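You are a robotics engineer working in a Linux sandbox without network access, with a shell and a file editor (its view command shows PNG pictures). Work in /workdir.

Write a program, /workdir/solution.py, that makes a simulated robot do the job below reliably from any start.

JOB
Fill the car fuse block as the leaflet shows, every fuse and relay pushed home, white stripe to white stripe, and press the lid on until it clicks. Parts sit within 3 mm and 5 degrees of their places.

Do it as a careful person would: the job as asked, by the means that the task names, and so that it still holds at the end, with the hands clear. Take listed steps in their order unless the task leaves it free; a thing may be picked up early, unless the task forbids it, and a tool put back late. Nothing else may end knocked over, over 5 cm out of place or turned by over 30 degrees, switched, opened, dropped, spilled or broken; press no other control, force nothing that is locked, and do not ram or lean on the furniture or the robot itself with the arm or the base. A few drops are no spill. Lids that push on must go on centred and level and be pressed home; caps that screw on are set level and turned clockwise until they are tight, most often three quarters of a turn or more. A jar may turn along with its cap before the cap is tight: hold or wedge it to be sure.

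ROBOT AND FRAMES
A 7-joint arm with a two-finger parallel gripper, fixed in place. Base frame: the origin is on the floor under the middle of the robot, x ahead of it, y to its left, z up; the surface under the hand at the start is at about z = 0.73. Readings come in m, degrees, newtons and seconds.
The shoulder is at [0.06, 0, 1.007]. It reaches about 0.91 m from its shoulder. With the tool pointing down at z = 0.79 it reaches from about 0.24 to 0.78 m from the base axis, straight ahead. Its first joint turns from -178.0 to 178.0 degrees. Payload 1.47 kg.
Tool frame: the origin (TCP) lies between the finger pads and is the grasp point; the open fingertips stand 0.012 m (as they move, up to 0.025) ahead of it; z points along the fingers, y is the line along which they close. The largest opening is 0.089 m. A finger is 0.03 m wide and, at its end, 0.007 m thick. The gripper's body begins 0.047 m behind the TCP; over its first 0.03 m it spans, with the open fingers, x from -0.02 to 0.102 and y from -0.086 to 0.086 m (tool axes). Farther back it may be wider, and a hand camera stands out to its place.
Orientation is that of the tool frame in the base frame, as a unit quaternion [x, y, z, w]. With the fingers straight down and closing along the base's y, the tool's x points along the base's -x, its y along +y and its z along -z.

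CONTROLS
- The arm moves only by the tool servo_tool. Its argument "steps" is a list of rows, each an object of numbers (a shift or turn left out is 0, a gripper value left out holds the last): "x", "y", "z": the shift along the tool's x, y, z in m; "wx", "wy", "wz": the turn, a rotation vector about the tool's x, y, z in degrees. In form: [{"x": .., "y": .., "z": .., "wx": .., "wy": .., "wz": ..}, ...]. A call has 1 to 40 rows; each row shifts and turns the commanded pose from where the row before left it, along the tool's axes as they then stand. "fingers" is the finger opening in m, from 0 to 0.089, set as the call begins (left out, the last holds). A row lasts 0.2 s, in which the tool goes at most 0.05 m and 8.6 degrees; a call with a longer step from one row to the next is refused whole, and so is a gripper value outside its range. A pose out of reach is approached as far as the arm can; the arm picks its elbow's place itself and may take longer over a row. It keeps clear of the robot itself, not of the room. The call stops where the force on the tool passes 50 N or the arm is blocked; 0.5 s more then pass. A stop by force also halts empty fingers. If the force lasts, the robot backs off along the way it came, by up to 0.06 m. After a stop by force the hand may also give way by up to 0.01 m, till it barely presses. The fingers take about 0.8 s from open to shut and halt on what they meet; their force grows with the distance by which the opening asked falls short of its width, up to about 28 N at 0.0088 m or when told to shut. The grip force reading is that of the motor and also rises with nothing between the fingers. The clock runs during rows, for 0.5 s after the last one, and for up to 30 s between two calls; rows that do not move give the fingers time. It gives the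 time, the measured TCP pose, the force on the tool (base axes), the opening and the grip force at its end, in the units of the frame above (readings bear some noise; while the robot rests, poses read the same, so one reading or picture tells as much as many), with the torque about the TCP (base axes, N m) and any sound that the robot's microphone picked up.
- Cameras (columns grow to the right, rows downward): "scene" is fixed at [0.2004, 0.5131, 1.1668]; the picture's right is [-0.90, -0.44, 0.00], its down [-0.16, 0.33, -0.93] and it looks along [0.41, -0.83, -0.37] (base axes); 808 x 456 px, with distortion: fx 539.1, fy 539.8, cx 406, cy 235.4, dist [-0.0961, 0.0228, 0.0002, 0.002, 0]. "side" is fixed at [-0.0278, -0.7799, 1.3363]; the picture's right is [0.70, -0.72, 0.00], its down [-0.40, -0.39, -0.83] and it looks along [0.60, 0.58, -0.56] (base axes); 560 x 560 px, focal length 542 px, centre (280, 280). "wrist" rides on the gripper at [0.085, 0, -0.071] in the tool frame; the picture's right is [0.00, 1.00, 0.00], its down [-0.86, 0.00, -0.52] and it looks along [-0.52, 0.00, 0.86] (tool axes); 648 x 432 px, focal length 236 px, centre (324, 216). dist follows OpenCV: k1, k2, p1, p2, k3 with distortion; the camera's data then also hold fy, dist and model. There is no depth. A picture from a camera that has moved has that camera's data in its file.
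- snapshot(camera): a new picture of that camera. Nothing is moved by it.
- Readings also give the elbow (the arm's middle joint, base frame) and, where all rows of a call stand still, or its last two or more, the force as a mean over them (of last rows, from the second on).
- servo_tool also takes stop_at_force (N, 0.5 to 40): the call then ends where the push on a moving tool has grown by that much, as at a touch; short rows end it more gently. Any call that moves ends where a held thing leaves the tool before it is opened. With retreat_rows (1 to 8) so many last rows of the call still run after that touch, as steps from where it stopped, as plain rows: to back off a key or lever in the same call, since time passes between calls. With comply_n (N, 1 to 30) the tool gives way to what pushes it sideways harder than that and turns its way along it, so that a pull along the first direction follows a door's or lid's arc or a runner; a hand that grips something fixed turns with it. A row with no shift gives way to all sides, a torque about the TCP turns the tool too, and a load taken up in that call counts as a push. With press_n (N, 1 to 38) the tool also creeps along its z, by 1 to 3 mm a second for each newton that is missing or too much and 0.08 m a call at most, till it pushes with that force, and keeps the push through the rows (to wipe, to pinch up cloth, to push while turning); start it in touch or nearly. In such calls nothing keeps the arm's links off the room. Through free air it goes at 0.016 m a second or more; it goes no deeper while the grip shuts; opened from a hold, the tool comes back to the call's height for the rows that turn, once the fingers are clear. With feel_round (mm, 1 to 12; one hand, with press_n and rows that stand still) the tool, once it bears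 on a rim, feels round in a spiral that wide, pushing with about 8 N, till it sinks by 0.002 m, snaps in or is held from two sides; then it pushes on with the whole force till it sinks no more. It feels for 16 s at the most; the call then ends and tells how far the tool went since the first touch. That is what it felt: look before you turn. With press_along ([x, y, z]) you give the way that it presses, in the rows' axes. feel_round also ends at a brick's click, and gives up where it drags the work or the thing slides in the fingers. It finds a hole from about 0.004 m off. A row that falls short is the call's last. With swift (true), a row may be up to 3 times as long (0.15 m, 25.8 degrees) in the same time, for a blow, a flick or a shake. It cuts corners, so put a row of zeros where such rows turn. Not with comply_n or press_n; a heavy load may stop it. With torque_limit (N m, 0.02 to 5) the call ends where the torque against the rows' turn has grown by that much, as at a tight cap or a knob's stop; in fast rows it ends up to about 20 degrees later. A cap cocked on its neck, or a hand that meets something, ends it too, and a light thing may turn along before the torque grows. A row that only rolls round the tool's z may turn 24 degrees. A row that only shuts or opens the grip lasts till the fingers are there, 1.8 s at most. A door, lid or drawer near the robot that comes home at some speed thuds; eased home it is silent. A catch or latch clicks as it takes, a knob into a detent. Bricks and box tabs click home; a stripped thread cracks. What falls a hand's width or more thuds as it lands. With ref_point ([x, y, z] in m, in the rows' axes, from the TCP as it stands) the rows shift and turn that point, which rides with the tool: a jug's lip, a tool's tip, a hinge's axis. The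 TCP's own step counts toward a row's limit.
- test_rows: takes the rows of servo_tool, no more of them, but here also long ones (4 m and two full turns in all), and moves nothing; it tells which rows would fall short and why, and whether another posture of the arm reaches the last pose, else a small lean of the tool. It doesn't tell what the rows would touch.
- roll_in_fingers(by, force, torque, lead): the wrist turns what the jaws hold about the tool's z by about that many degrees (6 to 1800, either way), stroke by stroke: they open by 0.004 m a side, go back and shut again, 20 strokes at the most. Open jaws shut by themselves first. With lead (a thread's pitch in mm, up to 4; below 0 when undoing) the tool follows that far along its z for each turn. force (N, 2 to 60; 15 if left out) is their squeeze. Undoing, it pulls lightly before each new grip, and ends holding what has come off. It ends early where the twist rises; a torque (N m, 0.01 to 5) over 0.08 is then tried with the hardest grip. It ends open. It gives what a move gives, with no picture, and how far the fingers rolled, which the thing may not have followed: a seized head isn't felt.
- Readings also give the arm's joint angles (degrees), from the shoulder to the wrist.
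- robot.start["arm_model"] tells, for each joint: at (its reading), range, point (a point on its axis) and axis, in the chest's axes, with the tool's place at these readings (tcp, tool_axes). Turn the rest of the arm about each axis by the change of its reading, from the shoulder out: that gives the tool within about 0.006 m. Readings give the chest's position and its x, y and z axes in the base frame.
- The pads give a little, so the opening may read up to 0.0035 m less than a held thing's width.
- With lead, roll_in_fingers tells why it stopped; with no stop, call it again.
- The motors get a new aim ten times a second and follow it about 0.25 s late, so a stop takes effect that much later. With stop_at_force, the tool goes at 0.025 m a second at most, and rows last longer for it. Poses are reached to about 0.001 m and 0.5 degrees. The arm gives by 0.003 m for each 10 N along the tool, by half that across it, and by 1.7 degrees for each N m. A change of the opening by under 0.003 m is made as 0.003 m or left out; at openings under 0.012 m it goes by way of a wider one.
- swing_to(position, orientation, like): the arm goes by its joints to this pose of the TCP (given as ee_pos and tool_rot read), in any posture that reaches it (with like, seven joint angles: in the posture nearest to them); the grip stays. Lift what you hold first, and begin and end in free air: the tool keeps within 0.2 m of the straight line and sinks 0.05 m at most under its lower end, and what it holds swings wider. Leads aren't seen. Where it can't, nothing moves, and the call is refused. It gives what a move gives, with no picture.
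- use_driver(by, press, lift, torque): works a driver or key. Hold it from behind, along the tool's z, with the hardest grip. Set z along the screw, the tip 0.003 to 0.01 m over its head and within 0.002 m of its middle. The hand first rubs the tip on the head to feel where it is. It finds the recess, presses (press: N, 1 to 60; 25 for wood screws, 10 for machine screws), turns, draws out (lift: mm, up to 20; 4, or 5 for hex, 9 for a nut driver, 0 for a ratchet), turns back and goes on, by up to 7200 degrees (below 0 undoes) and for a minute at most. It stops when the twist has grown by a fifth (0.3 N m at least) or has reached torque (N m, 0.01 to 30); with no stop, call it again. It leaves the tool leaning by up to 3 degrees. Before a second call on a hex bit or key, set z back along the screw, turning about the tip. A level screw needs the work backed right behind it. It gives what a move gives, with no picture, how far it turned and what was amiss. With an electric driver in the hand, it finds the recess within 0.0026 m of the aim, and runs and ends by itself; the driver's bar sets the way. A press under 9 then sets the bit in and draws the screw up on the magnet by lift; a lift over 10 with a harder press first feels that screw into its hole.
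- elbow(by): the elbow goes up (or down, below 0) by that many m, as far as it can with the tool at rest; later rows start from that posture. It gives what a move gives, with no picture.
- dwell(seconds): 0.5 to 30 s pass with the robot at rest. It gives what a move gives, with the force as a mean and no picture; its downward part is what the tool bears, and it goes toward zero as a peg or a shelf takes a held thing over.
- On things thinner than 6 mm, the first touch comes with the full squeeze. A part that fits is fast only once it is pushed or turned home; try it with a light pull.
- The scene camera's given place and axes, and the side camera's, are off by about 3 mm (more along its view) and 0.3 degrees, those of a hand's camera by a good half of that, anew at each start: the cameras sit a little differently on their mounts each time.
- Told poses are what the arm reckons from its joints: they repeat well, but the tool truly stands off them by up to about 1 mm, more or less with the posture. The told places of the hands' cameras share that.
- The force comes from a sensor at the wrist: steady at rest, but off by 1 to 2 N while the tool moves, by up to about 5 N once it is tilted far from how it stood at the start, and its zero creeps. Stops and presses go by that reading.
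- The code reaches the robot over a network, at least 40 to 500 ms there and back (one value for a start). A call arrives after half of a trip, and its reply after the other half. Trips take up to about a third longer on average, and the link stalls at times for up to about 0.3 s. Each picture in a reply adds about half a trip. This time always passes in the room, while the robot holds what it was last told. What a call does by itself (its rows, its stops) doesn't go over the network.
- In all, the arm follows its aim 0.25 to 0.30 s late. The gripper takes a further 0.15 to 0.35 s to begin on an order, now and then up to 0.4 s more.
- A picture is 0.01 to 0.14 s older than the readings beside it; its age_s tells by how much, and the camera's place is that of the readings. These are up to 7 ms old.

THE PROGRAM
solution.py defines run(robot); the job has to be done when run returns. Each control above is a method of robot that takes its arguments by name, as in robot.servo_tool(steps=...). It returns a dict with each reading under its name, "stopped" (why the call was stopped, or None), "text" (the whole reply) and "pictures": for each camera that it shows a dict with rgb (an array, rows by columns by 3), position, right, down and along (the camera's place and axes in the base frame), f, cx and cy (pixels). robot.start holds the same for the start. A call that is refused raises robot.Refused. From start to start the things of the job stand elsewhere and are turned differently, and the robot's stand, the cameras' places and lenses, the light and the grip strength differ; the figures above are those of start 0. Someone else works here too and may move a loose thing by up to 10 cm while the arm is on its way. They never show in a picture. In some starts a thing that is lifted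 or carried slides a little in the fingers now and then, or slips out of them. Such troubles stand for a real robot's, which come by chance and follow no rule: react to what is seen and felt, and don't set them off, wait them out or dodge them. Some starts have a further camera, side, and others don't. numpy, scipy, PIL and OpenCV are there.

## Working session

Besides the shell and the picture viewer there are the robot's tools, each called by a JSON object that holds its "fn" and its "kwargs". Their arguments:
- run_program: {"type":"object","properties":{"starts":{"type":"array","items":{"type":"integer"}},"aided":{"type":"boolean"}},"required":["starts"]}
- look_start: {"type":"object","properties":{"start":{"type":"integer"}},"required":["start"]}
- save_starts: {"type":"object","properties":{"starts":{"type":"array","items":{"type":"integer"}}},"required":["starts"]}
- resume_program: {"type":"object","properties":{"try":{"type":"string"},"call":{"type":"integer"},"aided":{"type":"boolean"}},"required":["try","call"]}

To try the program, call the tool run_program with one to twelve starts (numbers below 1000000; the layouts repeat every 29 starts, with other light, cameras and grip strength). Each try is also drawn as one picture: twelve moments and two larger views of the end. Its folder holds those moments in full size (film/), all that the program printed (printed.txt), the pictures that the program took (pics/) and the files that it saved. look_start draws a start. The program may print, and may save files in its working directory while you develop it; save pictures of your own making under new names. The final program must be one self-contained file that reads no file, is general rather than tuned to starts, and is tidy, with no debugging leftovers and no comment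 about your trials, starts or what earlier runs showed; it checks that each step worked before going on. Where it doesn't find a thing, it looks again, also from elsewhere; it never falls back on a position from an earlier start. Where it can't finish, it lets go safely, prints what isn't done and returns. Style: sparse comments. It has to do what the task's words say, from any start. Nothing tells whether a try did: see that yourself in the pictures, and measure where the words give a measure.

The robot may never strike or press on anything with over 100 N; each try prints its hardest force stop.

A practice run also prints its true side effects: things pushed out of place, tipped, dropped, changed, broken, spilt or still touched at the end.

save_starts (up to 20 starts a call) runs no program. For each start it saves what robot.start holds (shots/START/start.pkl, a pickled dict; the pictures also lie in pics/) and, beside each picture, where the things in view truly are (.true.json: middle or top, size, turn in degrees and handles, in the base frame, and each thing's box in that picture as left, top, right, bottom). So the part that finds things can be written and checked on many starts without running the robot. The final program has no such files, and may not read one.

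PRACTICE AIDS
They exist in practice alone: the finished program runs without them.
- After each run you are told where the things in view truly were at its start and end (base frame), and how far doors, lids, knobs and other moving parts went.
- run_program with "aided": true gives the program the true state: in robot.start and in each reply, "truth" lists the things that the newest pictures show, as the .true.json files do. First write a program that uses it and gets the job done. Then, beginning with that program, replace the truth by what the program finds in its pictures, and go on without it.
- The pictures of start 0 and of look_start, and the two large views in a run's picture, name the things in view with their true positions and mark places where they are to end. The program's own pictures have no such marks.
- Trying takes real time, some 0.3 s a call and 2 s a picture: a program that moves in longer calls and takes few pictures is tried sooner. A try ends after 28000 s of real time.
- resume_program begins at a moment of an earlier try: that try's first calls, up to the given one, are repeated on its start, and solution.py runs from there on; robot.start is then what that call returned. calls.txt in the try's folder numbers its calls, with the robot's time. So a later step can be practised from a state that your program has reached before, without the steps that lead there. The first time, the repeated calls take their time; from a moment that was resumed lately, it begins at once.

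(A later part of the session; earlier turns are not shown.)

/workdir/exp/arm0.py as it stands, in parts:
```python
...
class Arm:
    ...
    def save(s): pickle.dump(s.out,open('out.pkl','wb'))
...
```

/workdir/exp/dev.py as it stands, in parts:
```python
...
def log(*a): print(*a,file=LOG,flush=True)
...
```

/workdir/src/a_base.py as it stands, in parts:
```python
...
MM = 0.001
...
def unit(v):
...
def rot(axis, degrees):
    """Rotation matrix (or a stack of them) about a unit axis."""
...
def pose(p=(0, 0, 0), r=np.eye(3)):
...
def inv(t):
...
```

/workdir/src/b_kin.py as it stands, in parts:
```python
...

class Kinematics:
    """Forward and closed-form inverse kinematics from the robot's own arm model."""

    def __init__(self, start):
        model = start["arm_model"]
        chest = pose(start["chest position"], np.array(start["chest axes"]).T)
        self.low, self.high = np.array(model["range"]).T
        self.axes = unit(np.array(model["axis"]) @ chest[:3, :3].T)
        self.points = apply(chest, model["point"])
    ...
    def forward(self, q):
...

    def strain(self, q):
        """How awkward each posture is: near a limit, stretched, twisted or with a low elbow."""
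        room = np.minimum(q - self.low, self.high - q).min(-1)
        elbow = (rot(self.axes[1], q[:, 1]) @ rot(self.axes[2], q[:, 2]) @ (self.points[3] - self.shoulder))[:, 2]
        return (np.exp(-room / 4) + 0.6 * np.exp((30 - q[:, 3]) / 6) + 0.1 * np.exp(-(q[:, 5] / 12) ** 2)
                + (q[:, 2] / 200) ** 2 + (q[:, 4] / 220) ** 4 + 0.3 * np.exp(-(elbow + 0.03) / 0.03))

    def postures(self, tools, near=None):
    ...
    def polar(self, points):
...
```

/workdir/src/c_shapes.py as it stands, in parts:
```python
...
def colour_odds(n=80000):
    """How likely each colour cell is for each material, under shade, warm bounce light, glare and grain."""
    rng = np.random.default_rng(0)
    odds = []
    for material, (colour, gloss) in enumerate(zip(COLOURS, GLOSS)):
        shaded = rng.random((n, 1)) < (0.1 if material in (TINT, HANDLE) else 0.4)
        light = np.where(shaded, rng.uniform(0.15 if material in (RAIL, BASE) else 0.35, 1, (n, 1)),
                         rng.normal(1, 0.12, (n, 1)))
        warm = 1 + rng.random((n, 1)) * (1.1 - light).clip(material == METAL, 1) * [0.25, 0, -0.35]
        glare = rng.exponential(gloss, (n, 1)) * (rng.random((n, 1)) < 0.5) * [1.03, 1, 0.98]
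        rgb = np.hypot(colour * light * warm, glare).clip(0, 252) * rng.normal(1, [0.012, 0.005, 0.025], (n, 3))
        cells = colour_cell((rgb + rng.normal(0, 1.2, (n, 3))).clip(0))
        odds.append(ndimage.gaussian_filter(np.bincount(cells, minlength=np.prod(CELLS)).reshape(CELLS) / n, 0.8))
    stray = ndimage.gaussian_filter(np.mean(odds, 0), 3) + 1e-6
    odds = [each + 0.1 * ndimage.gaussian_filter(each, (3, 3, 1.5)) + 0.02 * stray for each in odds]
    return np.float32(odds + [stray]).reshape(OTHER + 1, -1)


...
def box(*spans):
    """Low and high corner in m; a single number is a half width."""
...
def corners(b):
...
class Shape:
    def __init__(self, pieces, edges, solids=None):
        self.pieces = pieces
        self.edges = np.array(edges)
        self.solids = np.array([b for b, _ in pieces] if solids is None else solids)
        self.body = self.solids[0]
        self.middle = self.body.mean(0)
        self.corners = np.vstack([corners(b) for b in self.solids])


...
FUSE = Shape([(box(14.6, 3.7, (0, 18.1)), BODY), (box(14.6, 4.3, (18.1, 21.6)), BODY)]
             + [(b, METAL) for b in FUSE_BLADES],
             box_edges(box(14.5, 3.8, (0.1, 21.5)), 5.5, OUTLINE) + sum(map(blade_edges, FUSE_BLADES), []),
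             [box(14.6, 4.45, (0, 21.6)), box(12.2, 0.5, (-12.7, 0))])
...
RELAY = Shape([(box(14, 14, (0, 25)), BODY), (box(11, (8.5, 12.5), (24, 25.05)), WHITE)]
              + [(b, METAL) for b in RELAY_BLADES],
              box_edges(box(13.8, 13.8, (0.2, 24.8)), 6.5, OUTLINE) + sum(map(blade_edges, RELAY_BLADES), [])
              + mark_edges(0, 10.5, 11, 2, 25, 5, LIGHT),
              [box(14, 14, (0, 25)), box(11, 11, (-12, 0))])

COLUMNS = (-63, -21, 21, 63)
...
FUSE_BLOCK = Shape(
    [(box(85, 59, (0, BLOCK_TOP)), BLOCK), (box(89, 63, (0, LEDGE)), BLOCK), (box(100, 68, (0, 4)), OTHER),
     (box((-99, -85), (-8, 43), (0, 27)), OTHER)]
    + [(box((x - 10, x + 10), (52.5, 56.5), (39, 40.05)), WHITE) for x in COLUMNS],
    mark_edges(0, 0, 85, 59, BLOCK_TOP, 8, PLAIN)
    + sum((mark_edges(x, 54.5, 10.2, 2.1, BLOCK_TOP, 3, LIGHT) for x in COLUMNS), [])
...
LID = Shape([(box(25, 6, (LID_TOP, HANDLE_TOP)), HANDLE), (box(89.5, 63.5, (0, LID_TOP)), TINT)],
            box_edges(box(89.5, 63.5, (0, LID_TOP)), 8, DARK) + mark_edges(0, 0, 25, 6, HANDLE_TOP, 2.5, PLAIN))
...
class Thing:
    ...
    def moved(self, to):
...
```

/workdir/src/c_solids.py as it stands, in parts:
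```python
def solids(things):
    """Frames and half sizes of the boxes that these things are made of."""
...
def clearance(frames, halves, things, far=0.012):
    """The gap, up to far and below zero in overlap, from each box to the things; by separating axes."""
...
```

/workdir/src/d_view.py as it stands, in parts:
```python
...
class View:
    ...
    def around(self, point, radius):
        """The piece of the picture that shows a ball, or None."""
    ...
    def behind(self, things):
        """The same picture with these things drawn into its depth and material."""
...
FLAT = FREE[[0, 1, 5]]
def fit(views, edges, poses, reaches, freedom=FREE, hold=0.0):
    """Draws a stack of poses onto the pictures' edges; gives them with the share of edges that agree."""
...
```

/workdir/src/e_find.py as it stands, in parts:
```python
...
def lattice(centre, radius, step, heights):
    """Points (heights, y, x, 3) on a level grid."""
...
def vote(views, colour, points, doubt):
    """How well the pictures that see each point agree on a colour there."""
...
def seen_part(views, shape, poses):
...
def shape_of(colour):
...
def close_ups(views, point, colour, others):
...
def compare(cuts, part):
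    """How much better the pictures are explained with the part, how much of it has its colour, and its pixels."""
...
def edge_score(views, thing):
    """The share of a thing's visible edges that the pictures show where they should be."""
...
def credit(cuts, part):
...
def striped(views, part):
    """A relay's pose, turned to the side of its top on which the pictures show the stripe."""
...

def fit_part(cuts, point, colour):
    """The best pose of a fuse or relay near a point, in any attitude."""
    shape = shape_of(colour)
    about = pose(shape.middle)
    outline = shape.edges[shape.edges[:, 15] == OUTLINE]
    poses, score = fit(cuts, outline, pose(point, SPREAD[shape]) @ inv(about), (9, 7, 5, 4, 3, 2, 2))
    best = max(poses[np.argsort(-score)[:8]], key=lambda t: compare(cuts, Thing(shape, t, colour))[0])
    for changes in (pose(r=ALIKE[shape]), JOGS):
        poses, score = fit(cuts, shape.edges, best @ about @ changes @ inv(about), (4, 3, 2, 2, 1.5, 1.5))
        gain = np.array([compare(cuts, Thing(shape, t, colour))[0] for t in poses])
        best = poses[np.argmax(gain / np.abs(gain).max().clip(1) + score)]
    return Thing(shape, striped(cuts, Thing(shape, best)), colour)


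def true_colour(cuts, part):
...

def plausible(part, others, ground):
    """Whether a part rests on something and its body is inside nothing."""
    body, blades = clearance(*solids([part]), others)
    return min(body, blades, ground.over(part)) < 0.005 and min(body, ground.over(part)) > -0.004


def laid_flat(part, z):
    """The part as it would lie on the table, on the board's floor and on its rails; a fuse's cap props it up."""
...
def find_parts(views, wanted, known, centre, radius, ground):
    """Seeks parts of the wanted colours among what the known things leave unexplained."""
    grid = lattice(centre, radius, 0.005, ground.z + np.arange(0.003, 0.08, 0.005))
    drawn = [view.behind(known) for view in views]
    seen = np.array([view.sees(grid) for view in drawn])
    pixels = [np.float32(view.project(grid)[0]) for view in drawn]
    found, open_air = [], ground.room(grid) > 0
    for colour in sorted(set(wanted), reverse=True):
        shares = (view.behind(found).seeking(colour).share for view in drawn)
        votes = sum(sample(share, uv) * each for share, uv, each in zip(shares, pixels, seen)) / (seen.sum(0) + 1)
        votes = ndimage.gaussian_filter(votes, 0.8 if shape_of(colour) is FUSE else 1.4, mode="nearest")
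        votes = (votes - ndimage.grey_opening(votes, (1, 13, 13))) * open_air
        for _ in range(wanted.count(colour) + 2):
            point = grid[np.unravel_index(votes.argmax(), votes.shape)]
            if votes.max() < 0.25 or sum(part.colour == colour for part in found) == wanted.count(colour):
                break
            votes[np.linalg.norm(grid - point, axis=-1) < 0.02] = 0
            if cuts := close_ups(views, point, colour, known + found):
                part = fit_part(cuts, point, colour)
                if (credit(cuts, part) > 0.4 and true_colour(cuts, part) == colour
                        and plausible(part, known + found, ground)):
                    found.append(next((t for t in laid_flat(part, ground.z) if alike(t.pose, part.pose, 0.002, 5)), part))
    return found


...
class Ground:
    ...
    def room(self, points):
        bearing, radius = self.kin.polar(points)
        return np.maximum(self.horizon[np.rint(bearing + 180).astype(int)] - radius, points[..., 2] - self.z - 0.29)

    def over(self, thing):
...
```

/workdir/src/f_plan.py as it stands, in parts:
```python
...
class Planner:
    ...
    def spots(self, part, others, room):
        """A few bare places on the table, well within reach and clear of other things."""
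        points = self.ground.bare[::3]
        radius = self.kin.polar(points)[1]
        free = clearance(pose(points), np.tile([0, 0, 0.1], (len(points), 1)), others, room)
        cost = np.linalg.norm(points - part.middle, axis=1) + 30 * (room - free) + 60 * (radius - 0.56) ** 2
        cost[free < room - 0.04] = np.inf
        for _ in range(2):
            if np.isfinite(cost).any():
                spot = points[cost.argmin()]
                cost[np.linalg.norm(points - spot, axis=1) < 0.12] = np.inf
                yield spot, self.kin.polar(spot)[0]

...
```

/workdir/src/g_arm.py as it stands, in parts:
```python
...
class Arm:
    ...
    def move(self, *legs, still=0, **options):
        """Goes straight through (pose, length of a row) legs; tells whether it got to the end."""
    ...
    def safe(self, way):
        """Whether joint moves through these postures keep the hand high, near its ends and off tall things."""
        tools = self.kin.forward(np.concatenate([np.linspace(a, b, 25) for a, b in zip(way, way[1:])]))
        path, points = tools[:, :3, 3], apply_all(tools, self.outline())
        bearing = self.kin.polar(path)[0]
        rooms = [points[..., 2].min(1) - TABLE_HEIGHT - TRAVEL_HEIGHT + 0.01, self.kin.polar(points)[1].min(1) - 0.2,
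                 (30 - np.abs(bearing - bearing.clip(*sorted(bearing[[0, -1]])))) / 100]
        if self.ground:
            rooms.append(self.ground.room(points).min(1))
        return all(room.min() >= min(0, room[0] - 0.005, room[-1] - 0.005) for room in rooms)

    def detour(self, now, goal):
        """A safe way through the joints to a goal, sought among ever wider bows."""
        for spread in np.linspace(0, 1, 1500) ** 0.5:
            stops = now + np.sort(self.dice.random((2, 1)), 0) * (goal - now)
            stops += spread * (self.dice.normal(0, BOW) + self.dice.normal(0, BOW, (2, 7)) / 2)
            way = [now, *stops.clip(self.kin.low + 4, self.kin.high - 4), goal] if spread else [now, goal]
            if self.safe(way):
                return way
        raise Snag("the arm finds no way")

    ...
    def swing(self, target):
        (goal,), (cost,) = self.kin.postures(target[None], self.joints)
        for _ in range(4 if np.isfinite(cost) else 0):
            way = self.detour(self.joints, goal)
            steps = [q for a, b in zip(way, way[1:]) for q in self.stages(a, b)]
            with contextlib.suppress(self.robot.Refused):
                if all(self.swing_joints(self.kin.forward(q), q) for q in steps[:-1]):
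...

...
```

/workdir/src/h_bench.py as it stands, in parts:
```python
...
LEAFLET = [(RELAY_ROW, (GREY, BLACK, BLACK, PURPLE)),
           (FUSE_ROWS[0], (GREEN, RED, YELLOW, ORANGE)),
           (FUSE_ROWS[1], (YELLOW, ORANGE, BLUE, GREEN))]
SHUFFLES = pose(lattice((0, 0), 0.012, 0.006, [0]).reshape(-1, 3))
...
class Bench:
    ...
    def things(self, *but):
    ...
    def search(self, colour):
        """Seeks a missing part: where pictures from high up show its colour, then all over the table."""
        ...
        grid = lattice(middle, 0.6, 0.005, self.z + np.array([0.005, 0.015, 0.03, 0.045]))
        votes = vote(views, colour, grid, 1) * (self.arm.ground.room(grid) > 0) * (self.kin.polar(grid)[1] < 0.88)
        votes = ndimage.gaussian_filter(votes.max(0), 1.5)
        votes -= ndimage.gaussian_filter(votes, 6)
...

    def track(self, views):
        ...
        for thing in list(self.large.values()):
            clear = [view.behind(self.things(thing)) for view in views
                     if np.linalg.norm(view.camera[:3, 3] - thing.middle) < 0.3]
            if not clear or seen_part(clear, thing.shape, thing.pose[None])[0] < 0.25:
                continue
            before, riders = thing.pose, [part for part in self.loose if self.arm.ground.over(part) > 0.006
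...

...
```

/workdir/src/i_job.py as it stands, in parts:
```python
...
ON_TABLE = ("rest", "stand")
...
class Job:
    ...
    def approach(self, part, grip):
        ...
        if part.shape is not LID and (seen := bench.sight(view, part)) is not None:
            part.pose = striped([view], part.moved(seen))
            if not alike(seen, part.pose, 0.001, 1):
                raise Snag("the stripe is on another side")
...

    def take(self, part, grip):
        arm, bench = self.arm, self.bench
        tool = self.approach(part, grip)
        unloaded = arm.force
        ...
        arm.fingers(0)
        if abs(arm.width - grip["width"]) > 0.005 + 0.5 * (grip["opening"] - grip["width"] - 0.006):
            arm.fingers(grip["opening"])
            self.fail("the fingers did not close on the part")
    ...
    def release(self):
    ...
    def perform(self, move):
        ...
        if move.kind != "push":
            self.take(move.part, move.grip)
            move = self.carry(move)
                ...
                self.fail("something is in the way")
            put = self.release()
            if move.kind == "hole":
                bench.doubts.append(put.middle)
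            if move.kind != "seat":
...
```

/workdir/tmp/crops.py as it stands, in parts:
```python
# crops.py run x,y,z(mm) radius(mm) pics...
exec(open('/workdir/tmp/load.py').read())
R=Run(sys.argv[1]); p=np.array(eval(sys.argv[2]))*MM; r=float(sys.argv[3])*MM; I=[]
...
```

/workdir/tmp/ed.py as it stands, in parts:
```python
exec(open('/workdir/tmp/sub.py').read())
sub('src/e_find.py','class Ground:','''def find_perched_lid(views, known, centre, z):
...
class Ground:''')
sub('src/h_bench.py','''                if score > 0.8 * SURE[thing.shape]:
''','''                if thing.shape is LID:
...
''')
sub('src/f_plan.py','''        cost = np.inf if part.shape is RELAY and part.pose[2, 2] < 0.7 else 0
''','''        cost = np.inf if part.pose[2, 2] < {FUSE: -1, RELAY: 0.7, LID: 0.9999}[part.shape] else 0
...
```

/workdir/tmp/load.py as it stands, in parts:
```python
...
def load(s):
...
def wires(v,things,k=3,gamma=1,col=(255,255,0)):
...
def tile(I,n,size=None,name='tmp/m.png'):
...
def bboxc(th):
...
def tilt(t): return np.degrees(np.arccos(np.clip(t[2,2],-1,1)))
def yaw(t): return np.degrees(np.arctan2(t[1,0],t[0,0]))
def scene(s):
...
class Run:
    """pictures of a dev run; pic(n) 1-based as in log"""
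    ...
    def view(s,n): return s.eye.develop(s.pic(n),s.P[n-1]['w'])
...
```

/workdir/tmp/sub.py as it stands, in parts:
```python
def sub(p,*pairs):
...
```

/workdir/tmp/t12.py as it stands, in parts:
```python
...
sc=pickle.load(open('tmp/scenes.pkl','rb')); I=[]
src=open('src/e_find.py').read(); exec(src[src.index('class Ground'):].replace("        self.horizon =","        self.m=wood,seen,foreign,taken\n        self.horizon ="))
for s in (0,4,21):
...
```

```bash
cd /workdir && tmp/L 032_start5 356 422 60 | grep "pic\|RECOUNT" | tr '\n' ' ' | sed 's/look<look_round//g'; cat > tmp/t39.py <<'E'
exec(open('/workdir/tmp/load.py').read())
R=Run('032_start5'); kin,g,big,parts=scene(5)
p=np.array([.6083,.2864,.7408]); I=[]
for ns in eval(sys.argv[1]):
    views=[R.view(n) for n in ns]
    grid=lattice(p,.17,.005,.73+np.arange(.003,.08,.005)); drawn=[v.behind(big) for v in views]
    votes=ndimage.gaussian_filter(vote(drawn,YELLOW,grid,1),.8,mode='nearest'); votes-=ndimage.grey_opening(votes,(1,13,13))
    pt=grid[np.unravel_index(votes.argmax(),votes.shape)]; print('vote',votes.max(),pt*1000)
    for q in (pt,p):
        cuts=close_ups(views,q,YELLOW,big); part=fit_part(cuts,q,YELLOW); print(part.middle*1000,round(tilt(part.pose)),round(yaw(part.pose)),credit(cuts,part),edge_score(cuts,part),compare(cuts,part),true_colour(cuts,part)==YELLOW,plausible(part,big,g))
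    I+=[wires(c,[part],4,.8) for c in cuts]+[cv2.resize(np.uint8(np.dstack([c.share]*3)*255),None,fx=4,fy=4) for c in cuts]
tile(I,6,(210,210))
E
python3 tmp/t39.py "(48,49,50),(55,56,57)"
```

```text
 pic 48   pic 49   pic 50  RECOUNT [589.1 261.6 824.6] old [] new [] missing ['yellow']  pic 51 overview<search  pic 52 overview<search  pic 53 overview<search  pic 54 overview<search  pic 55   pic 56   pic 57  RECOUNT [608. 285.2 735. ] old [] new [] missing ['yellow']  pic 58   pic 59   pic 60  RECOUNT [493. 495.2 735. ] old [<blue [436.7 492. 733.7] t87  pic 61   pic 62   pic 63  RECOUNT [536.3 390.7 734. ] old [<orange [530.1 391.3 742.7]  pic 64   pic 65   pic 66  RECOUNT [545.4 186.5 730. ] old [] new [<yellow [608.3 286.4  pic 67 look<approach  pic 68 look<carry  pic 69   pic 70   pic 71  RECOUNT [608.3 286.4 740.8] old [<yellow [608.3 286.4 747.1] vote 0.6025226 [603.3 286.4 738. ]
[607.89 286.59 740.3 ] 3 -179 0.5259303197208878 0.5259303197208878 (np.float32(4312.1655), np.float64(0.9881472239550843), np.int64(1603)) True False
[607.75 286.47 740.12] 2 -179 0.5173207407441793 0.5173207407441793 (np.float32(4318.798), np.float64(0.9813780260707635), np.int64(1611)) True False
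vote 0.6258157 [608.3 286.4 733. ]
[608.23 286.46 740.44] 1 -2 0.5550163823675338 0.5550163823675338 (np.float32(5194.2334), np.float64(0.9971509971509972), np.int64(1755)) True False
[608.17 286.48 740.5 ] 1 178 0.5593347720742364 0.5593347720742364 (np.float32(5183.6714), np.float64(0.9965889710062535), np.int64(1759)) True False
```

View /workdir/tmp/m.png

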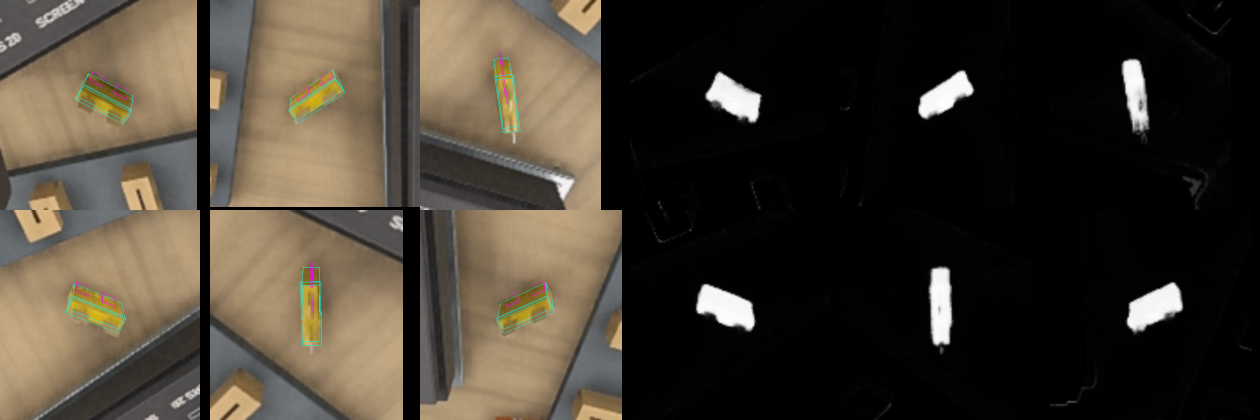

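```bash
cd /workdir && cat > tmp/snags.py <<'E'
import glob,re,sys
for f in sorted(glob.glob('/workdir/runs/*/log.txt')):
    r=f.split('/')[-2]
    if r<sys.argv[1]: continue
    L=[re.sub(r'\s+',' ',l) for l in open(f).read().split('\n')]
    for i,l in enumerate(L):
        if l.startswith('SNAG') and re.search(sys.argv[2],l):
            m=[k for k in L[:i] if k.startswith('MOVE')][-1]; w=[re.search(r' w ([\d.]+)',k).group(1) for k in L[i-3:i] if 'fingers<take' in k][:1]
            print(r,i+1,m[5:].split('->')[0],*w,l[5:25])
E
python3 tmp/snags.py 029 "close|go in|way down|click|wedged|in the way"; tmp/L 032_start12 578 596 190; tmp/G 032_start12 "tracked <block" 100 | head -12
```

```text
029_start10 91 stand 1.24 <black [584.5 119.8 743.7] t90 y-152> lean -30,60 w28 g0.08  0.0 the fingers did not 
029_start10 584 rest 3.92 <yellow [607.2 -58.2 742.4] t87 y-11> lean 3,0 w34 g0.96  22.4 the fingers did not 
029_start10 675 rest 3.92 <green [658.1 -49.4 742.4] t87 y168> lean 3,0 w34 g0.96  22.4 the fingers did not 
029_start4 362 rest 3.31 <yellow [481.8 282.2 738.9] t87 y-129> lean -22,0 w29 g0.58  0.0 the fingers did not 
029_start5 767 rest 4.03 <orange [530.3 392.4 742.7] t87 y-148> lean 3,0 w34 g1.08  22.4 the fingers did not 
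029_start8 398 rest 3.25 <orange [485.9 -83. 738.3] t87 y20> lean -20,0 w29 g0.33  0.0 the fingers did not 
029_start8 696 rest 4.03 <green [614.2 -17.8 742.9] t87 y174> lean 3,0 w34 g1.08  22.3 the fingers did not 
032_start12 403 rest 3.35 <orange [577.2 95.4 739.3] t91 y99> lean -19,0 w34 g0.57  21.6 the fingers did not 
032_start12 419 rest 3.39 <red [483.3 36. 737.8] t88 y14> lean 20,0 w34 g0.57  22.0 the fingers did not 
032_start12 438 rest 3.31 <red [482.4 40.9 738.5] t90 y13> lean -19,0 w34 g0.50  22.0 the fingers did not 
032_start12 455 rest 3.73 <orange [568.3 96.4 738.8] t92 y103> lean 18,0 w34 g0.96  22.8 the fingers did not 
032_start12 594 seat 0.11 <orange [578.9 1.8 758.3] t0 y-90> lean 0,0 w9 g0.06  the part does not go
032_start13 450 seat 0.11 <yellow [635.6 -58.4 758.8] t0 y90> lean 0,0 w9 g0.06  the fingers met some
032_start14 676 rest 3.92 <yellow [ 550.3 -123.5 743.2] t87 y-172> lean 3,0 w34 g0.96  22.4 the fingers did not 
032_start14 717 rest 4.05 <yellow [ 547.5 -128.7 743.2] t87 y171> lean 3,0 w34 g1.08  22.0 the fingers did not 
032_start15 301 seat 0.14 <red [476.2 561.8 758.6] t0 y147> lean 0,0 w9 g0.06  the part was wedged
032_start15 406 slot 2.87 <red [241.8 511.8 733.1] t86 y23> lean -27,60 w29 g1.12  0.0 the fingers did not 
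032_start15 650 rest 3.92 <green [420. 427.2 742.9] t87 y-146> lean 3,0 w34 g0.96  22.3 the fingers did not 
032_start15 854 rest 4.14 <yellow [471.3 450. 742.9] t87 y57> lean 3,0 w34 g0.96  22.3 the fingers did not 
032_start5 1179 rest 4.03 <orange [530.2 390.9 742.7] t87 y-148> lean 3,0 w34 g1.08  22.4 the fingers did not 
 901.9 travel<carry [ 619.5 -198. 858.1] F [ 0.2 -0.2 0.1] w 8.8 [-40 32 25 94 -15 57 -34]
 pic 94 look<carry
 held <orange [ 619.3 -198.2 831.4] t0 y-155> [('orange', [0.621, -0.198, 0.832], -155.0, 2, [0.814, 0.849])]
 905.1 lower<enter {sf: 3} [ 619.8 -197.6 821. ] F [0.3 0. 0.3] w 8.8 
 short 0.0
 pic 95 look<enter
 held <orange [ 619.5 -197.7 794.2] t0 y-155> [('orange', [0.621, -0.198, 0.795], -155.0, 2, [0.777, 0.812])]
 906.1 enter<perform [ 620.2 -198.6 821.2] F [0.3 0. 0.2] w 8.8 
 907.5 lower<enter {sf: 3} [ 620.3 -199.2 813.5] F [ 0.3 -0.2 0.7] w 8.8 stopped in row 4 
 short 11.7
 908.5 bear<enter [ 619.5 -198.2 813.5] F [ 1.7 -0.6 5.5] w 8.8 
 909.5 bear<enter [ 619.5 -198.2 813.5] F [-0.5 0.2 11.5] w 8.4 
 910.5 bear<enter [ 619.3 -198.1 813.5] F [-0.3 0.1 16.1] w 8.4 
 911.5 bear<enter [ 619.2 -198. 813.5] F [-0.9 0.7 20.2] w 8.4 
 912.7 bear<enter [ 619. -198.1 813.7] F [0.4 0.2 0.6] w 8.4 
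 924.7 enter<perform {'press_n': 20, 'feel_round': 5} [ 612.9 -206.1 812.9] F [ 0.1 -0.8 8.1] w 8.4 the tool went since the first touch: [-0.0065, -0.0078, -0.0007]
SNAG the part does not go in
 926.3 withdraw<recover [ 610.1 -204.3 852.2] F [ 0.4 -0.2 0.1] w 8.4 
 930.1 travel<lay_down [597.7 178.4 816. ] F [ 0.4 -0. 0.2] w 8.4 [-12 33 34 104 -24 48 -27]
491: tracked <block [559.9 -220.1 750. ] t0 y25> [3.6 2. 0. ][0. 0. -0.2]
513: tracked <block [557.3 -223.5 750. ] t0 y25> [-3.8 -2. 0. ][0. 0. 0.2]
557: tracked <block [560.5 -220.3 750. ] t0 y25> [4.2 1.5 0. ][0. 0. -0.1]
617: tracked <block [557.8 -223.8 750. ] t0 y25> [-3.9 -2. 0. ][0. 0. 0.1]
694: tracked <block [560. -220.2 750. ] t0 y25> [3.5 2.3 0. ][0. 0. -0.1]
945: tracked <block [559.1 -223.1 750. ] t0 y25> [-2. -2.2 -0. ][0. 0. 0.6]
```

```bash
cd /workdir && for n in 491 513 557 617 694 945; do tmp/L 032_start12 $((n-3)) $n 60 | grep pic | tail -1; done; cat > tmp/t40.py <<'E'
exec(open('/workdir/tmp/load.py').read())
R=Run('032_start12')
B=Thing(FUSE_BLOCK,pose([.5573,-.2235,.73],rot(Z,24.6))); W=pose([.5605,-.2203,.73],rot(Z,24.6))
def seated(T): return [Thing(shape_of(k),T@pose(np.array([COLUMNS[c],y,40])*MM),k) for r,(y,ks) in enumerate(LEAFLET) for c,k in enumerate(ks) if r==0 or (r==1 and c<3)]
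I=[]
for n in eval(sys.argv[1]):
  for T in (B.pose,W):
    v=R.view(n); clear=[v.behind(seated(T))]
    poses,score=fit(clear,FUSE_BLOCK.edges,T@SHUFFLES,(4,3,2,1.5,1.5),FLAT)
    u={}
    for p,s in zip(poses,score): u[tuple(np.rint((inv(B.pose)@p)[:2,3]*1000).astype(int).tolist())]=round(float(s),2)
    print(n,round(np.linalg.norm(v.camera[:3,3]-B.middle),2),seen_part(clear,FUSE_BLOCK,T[None]),sorted(u.items(),key=lambda t:-t[1])[:4])
  I.append(wires(v.around(B.middle,.08),[B],2,.6))
tile(I,2,(640,430))
E
python3 tmp/t40.py 81,84,91,94
```

```text
 pic 83 look<carry
 pic 86 look<carry
 pic 91 look<carry
 pic 101 look<look_round
 pic 111 look<carry
 pic 151 look<look_round
81 0.32 [0.03] [((2, 0), 0.5), ((3, -1), 0.49), ((-9, -1), 0.34), ((-11, -1), 0.28)]
81 0.32 [0.05] [((1, 1), 0.48), ((2, 0), 0.48), ((-10, 0), 0.34), ((8, 0), 0.29)]
84 0.28 [0.26] [((5, 2), 0.57), ((4, 2), 0.57), ((6, 2), 0.56), ((8, 2), 0.55)]
84 0.28 [0.26] [((5, 2), 0.59), ((6, 2), 0.58), ((8, 2), 0.57), ((8, 3), 0.55)]
91 0.29 [0.26] [((4, 2), 0.62), ((3, 2), 0.61), ((5, 2), 0.6), ((6, 1), 0.58)]
91 0.29 [0.26] [((3, 2), 0.63), ((5, 2), 0.62), ((3, -5), 0.5), ((6, -5), 0.43)]
94 0.23 [0.22] [((1, -1), 0.59), ((-9, -1), 0.48), ((7, -1), 0.44), ((1, -11), 0.37)]
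94 0.23 [0.23] [((1, -1), 0.57), ((-9, -1), 0.48), ((4, -1), 0.41), ((15, -1), 0.37)]
```

View /workdir/tmp/m.png

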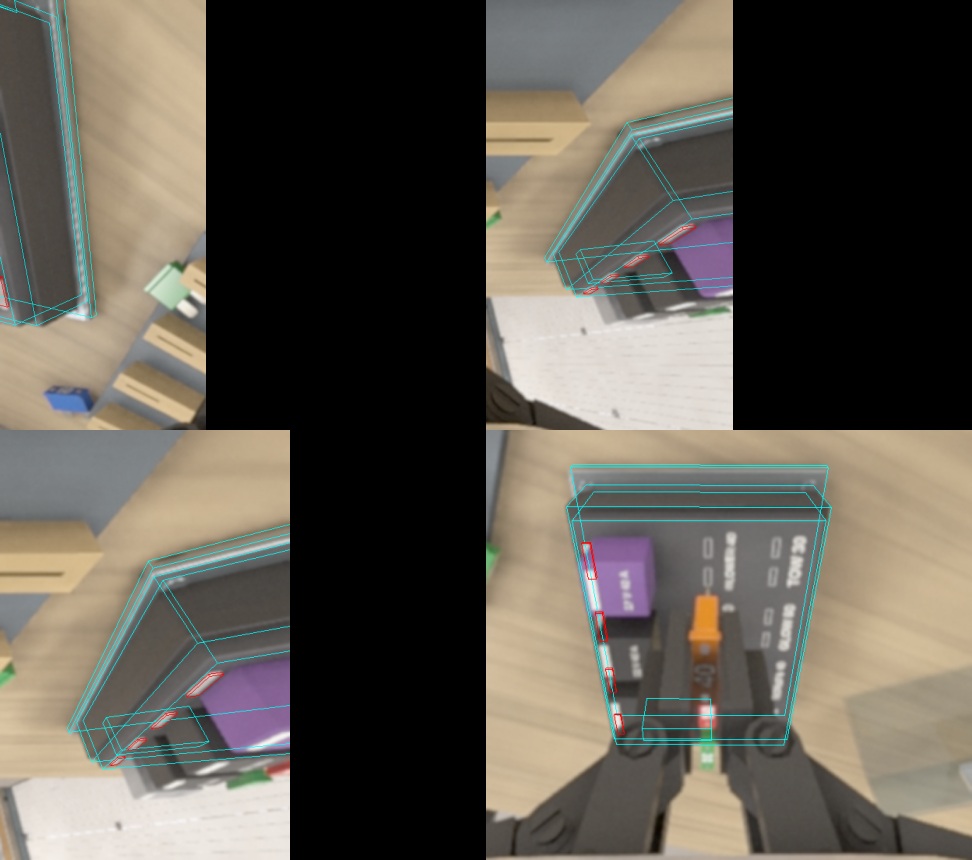

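```bash
cd /workdir && cat > tmp/t41.py <<'E'
exec(open('/workdir/tmp/load.py').read())
import multiprocessing as mp
def job(name):
    R=Run(name); out=[]
    L=open(R.dir+'/log.txt').read(); why=dict((int(a),b) for a,b in re.findall(r'pic (\d+) (\S+)',L))
    B=None
    for n in range(4,min(len(R.P),170)):
        T=R.P[n-1]['truth'] or []
        tb=[t for t in T if t['name']=='car fuse block']
        if not tb: continue
        v=R.view(n); c=np.array(tb[0]['centre']); d=v.camera[:3,3]-c
        if np.linalg.norm(d)>.3: continue
        if B is None:
            B=pose([c[0],c[1],.73],rot(Z,tb[0]['yaw'])); B=fit([R.view(6),R.view(7)],FUSE_BLOCK.edges,B[None],(3,2,1.5),FLAT)[0][0]
        occ=[]
        for r,(y,ks) in enumerate(LEAFLET):
            for k,col in enumerate(ks):
                t=Thing(shape_of(col),B@pose(np.array([COLUMNS[k],y,40])*MM),col)
                if any(np.linalg.norm(bboxc(t)-u['centre'])<.005 for u in T): occ.append(t)
        if any('lid' in u['name'] and u['centre'][2]>.77 for u in T): continue
        for u in T:
            if u['centre'][2]>.785 and ('relay' in u['name'] or 'maxi' in u['name']) and 'board' not in u['name']:
                sh=RELAY if 'relay' in u['name'] else FUSE; occ.append(Thing(sh,pose(np.array(u['centre'])-.005*Z,rot(Z,u['yaw'])),RED))
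        clear=[v.behind(occ)]; seen=seen_part(clear,FUSE_BLOCK,B[None])[0]
        if seen<.08: continue
        poses,score=fit(clear,FUSE_BLOCK.edges,B@SHUFFLES,(4,3,2,1.5,1.5),FLAT)
        e=np.linalg.norm((poses-B)[:,:3,3],axis=1); score[e>.0035]*=.8
        W=B@pose([.03,.02,0],rot(Z,12)); ws=fit(clear,FUSE_BLOCK.edges,W@SHUFFLES,(4,3,2,1.5,1.5),FLAT)[1].max()*.8
        out.append((np.degrees(np.arcsin(unit(d)[2])),seen,e[score.argmax()]*1000,score.max(),ws,np.linalg.norm(d)))
    return out
with mp.Pool(2) as p: O=np.array(sum(p.map(job,['032_start%d'%s for s in (12,13,14,15,16,17)]),[]))
np.save('/workdir/tmp/t41.npy',O)
for lo,hi in ((0,25),(25,35),(35,45),(45,90)):
    for a,b in ((.08,.15),(.15,.2),(.2,.25),(.25,.4),(.4,1.1)):
        m=(O[:,0]>=lo)&(O[:,0]<hi)&(O[:,1]>=a)&(O[:,1]<b)
        if m.any(): print(lo,hi,a,m.sum(),'err',np.percentile(O[m,2],[50,90,100]),'score',np.percentile(O[m,3],[0,10,50]),'wrong',np.percentile(O[m,4],[50,100]))
E
OMP_NUM_THREADS=1 python3 tmp/t41.py
```

```text
0 25 0.08 7 err [ 5.21 13.   13.06] score [0.36 0.36 0.39] wrong [0.18 0.35]
0 25 0.15 5 err [ 9.63 12.92 13.03] score [0.4  0.4  0.42] wrong [0.24 0.27]
0 25 0.2 6 err [ 5.74 12.47 13.07] score [0.36 0.37 0.43] wrong [0.23 0.24]
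0 25 0.25 28 err [ 3.22  5.51 13.66] score [0.43 0.46 0.57] wrong [0.21 0.24]
0 25 0.4 1 err [0.79 0.79 0.79] score [0.61 0.61 0.61] wrong [0.15 0.15]
25 35 0.08 4 err [1.1  1.75 1.97] score [0.49 0.52 0.57] wrong [0.15 0.3 ]
25 35 0.2 1 err [0.3 0.3 0.3] score [0.6 0.6 0.6] wrong [0.23 0.23]
25 35 0.25 1 err [0.55 0.55 0.55] score [0.7 0.7 0.7] wrong [0.18 0.18]
25 35 0.4 1 err [1.16 1.16 1.16] score [0.69 0.69 0.69] wrong [0.21 0.21]
35 45 0.08 14 err [ 1.61  2.77 10.99] score [0.44 0.45 0.53] wrong [0.16 0.26]
35 45 0.15 13 err [1.04 1.94 3.14] score [0.51 0.54 0.65] wrong [0.12 0.23]
35 45 0.2 12 err [1.16 2.51 2.76] score [0.53 0.57 0.61] wrong [0.17 0.23]
35 45 0.25 22 err [0.89 1.83 3.28] score [0.59 0.63 0.7 ] wrong [0.16 0.27]
35 45 0.4 10 err [0.87 1.21 1.55] score [0.6  0.61 0.67] wrong [0.13 0.19]
45 90 0.08 38 err [0.72 1.7  2.12] score [0.49 0.57 0.65] wrong [0.11 0.23]
45 90 0.15 20 err [0.64 1.75 2.11] score [0.57 0.59 0.68] wrong [0.11 0.18]
45 90 0.2 29 err [0.98 1.39 1.99] score [0.59 0.6  0.69] wrong [0.1  0.18]
45 90 0.25 49 err [0.54 1.2  2.11] score [0.59 0.65 0.71] wrong [0.1  0.18]
45 90 0.4 70 err [0.43 0.74 1.66] score [0.62 0.67 0.74] wrong [0.11 0.19]
```

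```bash
cd /workdir && for a in "032_start14 676" "032_start15 650" "032_start15 854" "032_start5 1179" "032_start5 1197"; do set -- $a; tmp/L $1 $(($2-7)) $(($2-1)) 120 | grep "lower\|short\|fingers<\|take<"; echo; done; tmp/L 032_start15 384 408 170 | grep -v "travel<face\|look_round"
```

```text
 1127.0 lower<take {sf: 3, f: 0.0439} [ 550.4 -123.4 763.7] F [-0.3 0.2 0.6] w 43.7 stopped in row 15 
 short -2.1
 1128.0 take<perform [ 550.6 -123.2 764.9] F [-0.3 0.4 0.3] w 43.7 
 1129.8 fingers<take {f: 0.0} [ 551.7 -123.4 767.8] F [-0.9 1.4 4.5] w 22.4 
 1131.5 fingers<take {f: 0.0439} [ 551.5 -123.4 767.7] F [-0.2 0.6 0.5] w 44.1 

 987.8 lower<take {sf: 3, f: 0.0439} [422.3 425.7 763.9] F [ 0.2 -0.6 0.6] w 43.6 stopped in row 14 
 short -1.6
 988.6 take<perform [422.2 425.5 764.8] F [ 0.3 -0.4 -0.1] w 43.6 
 990.0 fingers<take {f: 0.0} [422. 427. 768.1] F [-0.7 -0.8 3.3] w 22.3 
 991.6 fingers<take {f: 0.0439} [422.1 426.7 768.1] F [ 0.1 -0.6 0.1] w 43.9 

 1336.5 lower<take {sf: 3, f: 0.0439} [470.9 450.1 763.7] F [ 0.6 -0.2 -0.3] w 44.3 stopped in row 14 
 short -1.8
 1337.3 take<perform [470.6 450.1 764.5] F [ 0.6 0.1 -0.5] w 43.9 
 1339.2 fingers<take {f: 0.0} [470.6 450.7 767.6] F [ 0.2 -0.5 2.6] w 22.3 stopped in row 1: the held thing left the too
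 1340.6 fingers<take {f: 0.0439} [470.6 450.7 767.6] F [ 0.4 -0. -0.3] w 44.3 

 2459.2 lower<take {sf: 3, f: 0.0433} [534.9 393.4 763.9] F [ 0. -0.2 0.1] w 43.2 stopped in row 14 
 short -1.4
 2460.3 take<perform [534.9 393.5 765.2] F [ 0. -0.2 -0.2] w 43.2 
 2462.0 fingers<take {f: 0.0} [534.9 394.7 767.9] F [-0.6 0.4 2.5] w 22.4 
 2463.9 fingers<take {f: 0.0433} [534.9 394.5 767.9] F [ 0. 0.1 -0.4] w 43.2 

 2500.7 lower<take {sf: 3, f: 0.0403} [540.9 386.6 764.1] F [-0.5 -0.3 0.3] w 40.0 stopped in row 14 
 short -1.2
 2501.8 take<perform [541. 386.7 765.1] F [-0.2 -0.2 0. ] w 40.0 
 2503.3 fingers<take {f: 0.0} [541.1 386.7 765.2] F [-0.2 -0.2 0. ] w 34.4 
 2507.1 take<perform [540.4 385.9 801.5] F [-0.1 0.1 -0.5] w 34.4 

 short 0.0
 pic 56 look<enter
 held <orange [578.4 261.5 794.5] t0 y44> [('orange', [0.58, 0.262, 0.794], 44.0, 0, [0.777, 0.811])]
 591.0 enter<perform [578.4 261.4 821.8] F [ 0.6 -0.7 0.2] w 8.3 
 592.3 lower<enter {sf: 3} [579.2 261.7 814.7] F [ 0.4 -0.6 0.3] w 8.3 stopped in row 4 
 short 13.5
 593.3 bear<enter [578.8 261.2 814.8] F [-0.3 -0.5 5.9] w 8.3 
 594.3 bear<enter [578.6 261.1 814.8] F [ 0.7 -0.7 10.6] w 8.3 
 595.3 bear<enter [578.4 261.1 814.8] F [-0.5 -1. 17.3] w 8.3 
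 596.0 bear<enter [578.2 260.6 814.6] F [ 0.9 -0.4 18.2] w 8.3 
 596.8 bear<enter [578.2 260.7 814.6] F [-0.4 -1. 21.3] w 8.3 
 598.0 bear<enter [578. 260.6 814.3] F [-0.3 -1.2 0.3] w 8.3 
 601.2 enter<perform {'press_n': 20, 'feel_round': 5} [576.5 259.7 802.1] F [-2.4 -2.4 8.6] w 8.3 stopped in row 2: it sank and bears again, or is held from t the tool we
 603.1 fingers<release {f: 0.0149} [576.5 259.7 802.2] F [ 0.3 -0.6 0.2] w 14.4 
 604.7 withdraw<release [576.5 260.1 853.9] F [ 0.4 -1.2 0.2] w 14.4 
MOVE slot 2.87 <red [241.8 511.8 733.1] t86 y23> lean -27,60 w29 g1.12 -> [485.7 404. 754.2]
 615.6 travel<approach {f: 0.0889} [242.2 499.3 859.6] F [ 0.5 -1.4 0.6] w 88.6 [ 59 10 9 131 38 18 99]
 pic 57 look<approach
 620.6 lower<take {sf: 3, f: 0.0352} [241.9 499.2 766.5] F [ 0.5 -1.2 0.7] w 35.3 
 short 0.0
 622.0 fingers<take {f: 0.0} [241.9 499.4 766.8] F [ 0.4 -1.4 1.6] w 0.0 
 623.2 fingers<take {f: 0.0352} [242. 499.5 765.8] F [ 0.4 -1.4 1.6] w 34.9 
SNAG the fingers did not close on the part
 625.1 withdraw<recover [239.9 498.2 860.2] F [ 0.2 -1.4 0.2] w 34.9 
```

```bash
cd /workdir && cat tmp/sub.py && cat > tmp/ed1.py <<'E'
exec(open('/workdir/tmp/sub.py').read())
sub('src/c_shapes.py',
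'''        light = np.where(shaded, rng.uniform(0.15 if material in (RAIL, BASE) else 0.35, 1, (n, 1)),
                         rng.normal(1, 0.12, (n, 1)))
''','''        darkest = {RAIL: 0.15, BASE: 0.15, GREY: 0.47}.get(material, 0.35)
        light = np.where(shaded, rng.uniform(darkest, 1, (n, 1)), rng.normal(1, 0.12, (n, 1)))
''',
'np.vstack([corners(b) for b in self.solids])','np.vstack([corners(b) for b, _ in pieces])',
'box(11, 11, (-12, 0))])','box(9, (-11, 9), (-12, 0))])')
sub('src/e_find.py',
'''def fit_part(cuts, point, colour):''','''def plausible(part, others, ground):
    """Whether a part rests on something, with its body inside nothing and its blades no deeper than a slot."""
    (body, blades), over = clearance(*solids([part]), others), ground.over(part)
    return min(body, blades, over) < 0.005 and min(body, over) > -0.004 and (blades > -0.005 or over > 0.005)


def fit_part(cuts, point, colour, others, ground):''',
'''        gain = np.array([compare(cuts, Thing(shape, t, colour))[0] for t in poses])
        best = poses[np.argmax(gain / np.abs(gain).max().clip(1) + score)]
''','''        gain = np.array([compare(cuts, Thing(shape, t, colour))[0] for t in poses])
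        score += [0.3 * plausible(Thing(shape, t), others, ground) for t in poses]
        best = poses[np.argmax(gain / np.abs(gain).max().clip(1) + score)]
''',
'''def plausible(part, others, ground):
    """Whether a part rests on something and its body is inside nothing."""
    body, blades = clearance(*solids([part]), others)
    return min(body, blades, ground.over(part)) < 0.005 and min(body, ground.over(part)) > -0.004


''','',
'part = fit_part(cuts, point, colour)','part = fit_part(cuts, point, colour, known + found, ground)')
sub('src/b_kin.py',
'''class Kinematics:''','''POST = np.array([-0.11, 0.17])  # the upright on the robot's own stand


class Kinematics:''',
'''    def strain(self, q):
        """How awkward each posture is: near a limit, stretched, twisted or with a low elbow."""
        room = np.minimum(q - self.low, self.high - q).min(-1)
        elbow = (rot(self.axes[1], q[:, 1]) @ rot(self.axes[2], q[:, 2]) @ (self.points[3] - self.shoulder))[:, 2]
        return (np.exp(-room / 4) + 0.6 * np.exp((30 - q[:, 3]) / 6) + 0.1 * np.exp(-(q[:, 5] / 12) ** 2)
                + (q[:, 2] / 200) ** 2 + (q[:, 4] / 220) ** 4 + 0.3 * np.exp(-(elbow + 0.03) / 0.03))
''','''    def leeway(self, q):
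        """For each posture, the elbow's height over the shoulder and how near the arm comes to the post."""
        r = rot(self.axes[0], q[:, 0]) @ rot(self.axes[1], q[:, 1]) @ rot(self.axes[2], q[:, 2])
        upper = r @ (self.points[3] - self.shoulder)
        fore = r @ rot(self.axes[3], q[:, 3]) @ (self.points[5] - self.points[3])
        arm = self.shoulder + np.array([0.75 * upper] + [upper + s * fore for s in np.linspace(0, 1, 7)])
        return upper[:, 2], np.linalg.norm(arm[..., :2] - POST, axis=-1).min(0)

    def strain(self, q):
        """How awkward each posture is: near a limit or the post, stretched, twisted or with a low elbow."""
        room = np.minimum(q - self.low, self.high - q).min(-1)
        elbow, post = self.leeway(q)
        return (np.exp(-room / 4) + 0.6 * np.exp((30 - q[:, 3]) / 6) + 0.1 * np.exp(-(q[:, 5] / 12) ** 2)
                + (q[:, 2] / 200) ** 2 + (q[:, 4] / 220) ** 4 + 0.3 * np.exp(-(elbow + 0.03) / 0.03)
                + np.exp((0.09 - post) / 0.01))
''')
sub('src/g_arm.py',
'''        tools = self.kin.forward(np.concatenate([np.linspace(a, b, 25) for a, b in zip(way, way[1:])]))
''','''        postures = np.concatenate([np.linspace(a, b, 25) for a, b in zip(way, way[1:])])
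        tools = self.kin.forward(postures)
''',
'''bearing[[0, -1]])))) / 100]''','''bearing[[0, -1]])))) / 100, self.kin.leeway(postures)[1] - 0.115]''',
'''    def detour(self, now, goal):
        """A safe way through the joints to a goal, sought among ever wider bows."""
        for spread in np.linspace(0, 1, 1500) ** 0.5:
''','''    def detour(self, now, goal, narrowest):
        """A safe way through the joints to a goal, sought among ever wider bows."""
        for spread in np.linspace(narrowest, 1, 1500) ** 0.5:
''',
'''        for _ in range(4 if np.isfinite(cost) else 0):
            way = self.detour(self.joints, goal)
''','''        for narrowest in (0, 0, 0.1, 0.2, 0.4, 0.6, 0.8) if np.isfinite(cost) else ():
            way = self.detour(self.joints, goal, narrowest)
''')
sub('src/f_plan.py',
'''        radius = self.kin.polar(points)[1]
        free =''','''        bearing, radius = self.kin.polar(points)
        free =''',
'''        cost[free < room - 0.04] = np.inf
''','''        cost += np.maximum(0, bearing + 35 - self.kin.polar(np.r_[POST, 0])[0]) / 20
        cost[free < room - 0.04] = np.inf
''')
sub('src/h_bench.py',
'''        votes = vote(views, colour, grid, 1) * (self.arm.ground.room(grid) > 0) * (self.kin.polar(grid)[1] < 0.88)
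''','''        in_reach = (self.arm.ground.room(grid) > 0) & (np.abs(self.kin.polar(grid)[1] - 0.61) < 0.28)
        votes = vote(views, colour, grid, 1) * in_reach
''',
'''            clear = [view.behind(self.things(thing)) for view in views
                     if np.linalg.norm(view.camera[:3, 3] - thing.middle) < 0.3]
            if not clear or seen_part(clear, thing.shape, thing.pose[None])[0] < 0.25:
''','''            clear = [view.behind(self.things(thing)) for view in views
                     if np.linalg.norm(ray := view.camera[:3, 3] - thing.middle) < min(0.3, 2 * ray[2])]
            if not clear or seen_part(clear, thing.shape, thing.pose[None])[0] < (0.25 if thing.shape is LID else 0.14):
''')
sub('src/i_job.py',
'''            part.pose = striped([view], part.moved(seen))
''','''            part.pose = striped([view], part.moved(seen)) if seen[2, 2] > 0.7 else seen
''',
'''    def take(self, part, grip):
        arm, bench = self.arm, self.bench
''','''    def take(self, move):
        arm, bench, part, grip = self.arm, self.bench, move.part, move.grip
''',
'''        if abs(arm.width - grip["width"]) > 0.005 + 0.5 * (grip["opening"] - grip["width"] - 0.006):
''','''        widths = np.r_[grip["width"], np.ptp(part.shape.body, axis=0) if move.kind == "rest" else []]
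        if np.abs(arm.width - widths).min() > 0.002 + 0.5 * (grip["opening"] - grip["width"]):
''',
'self.take(move.part, move.grip)','self.take(move)',
'''            put = self.release()
            if move.kind == "hole":
''','''            askew = abs(arm.width - self.grip["width"]) > 0.004
            put = self.release()
            if move.kind == "hole" or (askew and move.kind in ON_TABLE):
''')
E
python3 tmp/ed1.py && grep -n "fit_part(" tmp/*.py | cut -c1-80; sed -n 1,30p tmp/t10.py | cut -c1-220
```

```text
def sub(p,*pairs):
    p='/workdir/'+p; s=open(p).read()
    for a,b in zip(pairs[::2],pairs[1::2]):
        assert s.count(a)==1,(p,a,s.count(a)); s=s.replace(a,b)
    open(p,'w').write(s)
def cut(p,a,b,new):
    p='/workdir/'+p; s=open(p).read(); assert s.count(a)==1,(a,s.count(a)); i=s.index(a); j=s.index(b,i+1) if b else len(s)
    open(p,'w').write(s[:i]+new+s[j:])
tmp/ed1.py:11:'''def fit_part(cuts, point, colour):''','''def plausible(part, ot
tmp/ed1.py:17:def fit_part(cuts, point, colour, others, ground):''',
tmp/ed1.py:31:'part = fit_part(cuts, point, colour)','part = fit_part(cuts, poin
tmp/t11.py:5:def fit_part(views,point,colour,others):
tmp/t13.py:6:    cuts=close_ups(R,c,col,known); p=fit_part(cuts,c,col); print(cr
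tmp/t22.py:5:cuts=close_ups(V,pt,GREY,[block]); p=fit_part(cuts,pt,GREY); print(
tmp/t36.py:9:part=fit_part(cuts,p,BLACK); print(part.middle,tilt(part.pose),yaw(
tmp/t37.py:9:cuts=close_ups(views,p,BLACK,[]); part=fit_part(cuts,p,BLACK); prin
tmp/t39.py:10:        cuts=close_ups(views,q,YELLOW,big); part=fit_part(cuts,q,Y
exec(open('/workdir/tmp/load.py').read())
big=pickle.load(open('tmp/big.pkl','rb')); out={}
WANT=[GREY,BLACK,BLACK,PURPLE,GREEN,RED,YELLOW,ORANGE,YELLOW,ORANGE,BLUE,GREEN]
for s in map(int,sys.argv[1:] or SETS):
    o,eye,V=load(s); tr=[t for t in truths(o) if 'maxi' in t['name'] or 'cube' in t['name']]
    R=[V[k] for k in V if k[0]=='r']; known=[Thing(sh,t) for sh,t in zip((FUSE_BLOCK,BOARD,LID),big[s])]
    known[1].pose=fit(R,BOARD.edges,known[1].pose[None],(3,2,1.5),FLAT)[0][0]
    kin=Kinematics(o['start']); g=Ground(kin,list(V.values()),known,.73)
    t0=time.time(); F=find_parts(R,WANT,known,known[1].middle,.25,g); t0=time.time()-t0
    out[s]=([k.pose for k in known],[(p.colour,p.pose) for p in F],kin.__dict__,g.horizon,g.bare); E=[]; bad=''
    for t in tr:
        c=[p for p in F if NAMES[p.colour]==t['name'].split()[0]]
        p=min(c,key=lambda p:np.linalg.norm(bboxc(p)-t['centre']),default=None)
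        if p is None: bad+=f"\n   missing {t['name']} {t['centre']} {t['tilt']}"; continue
        e=np.linalg.norm(bboxc(p)-t['centre'])*1000; dt=tilt(p.pose)-t['tilt']; E.append((e,abs(dt)))
        dy=wrap(yaw(p.pose)-t['yaw']+180) if p.shape is RELAY and abs(p.pose[2,0])<.9 else 0
        if e>2.5 or abs(dt)>5 or abs(dy)>6: bad+=f"\n   {t['name']} {t['centre']} tilt {t['tilt']} err {e:.1f} dtilt {dt:.0f} dyaw {dy:.0f}"
    l=[t for t in truths(o) if 'leaf' in t['name']][0]; b,r=kin.polar(apply(pose([*l['centre'][:2],.73],rot(Z,l['yaw'])),[[x,-.0965,0] for x in(-.2,-.1,0,.1,.2)]))
    print(s,len(F),'%.1fs'%t0,np.median(E,0),'hor','%.2f'%(g.horizon.min()-r.min()),len(g.bare),bad)
if len(sys.argv)<2: pickle.dump(out,open('tmp/scenes.pkl','wb'))
```

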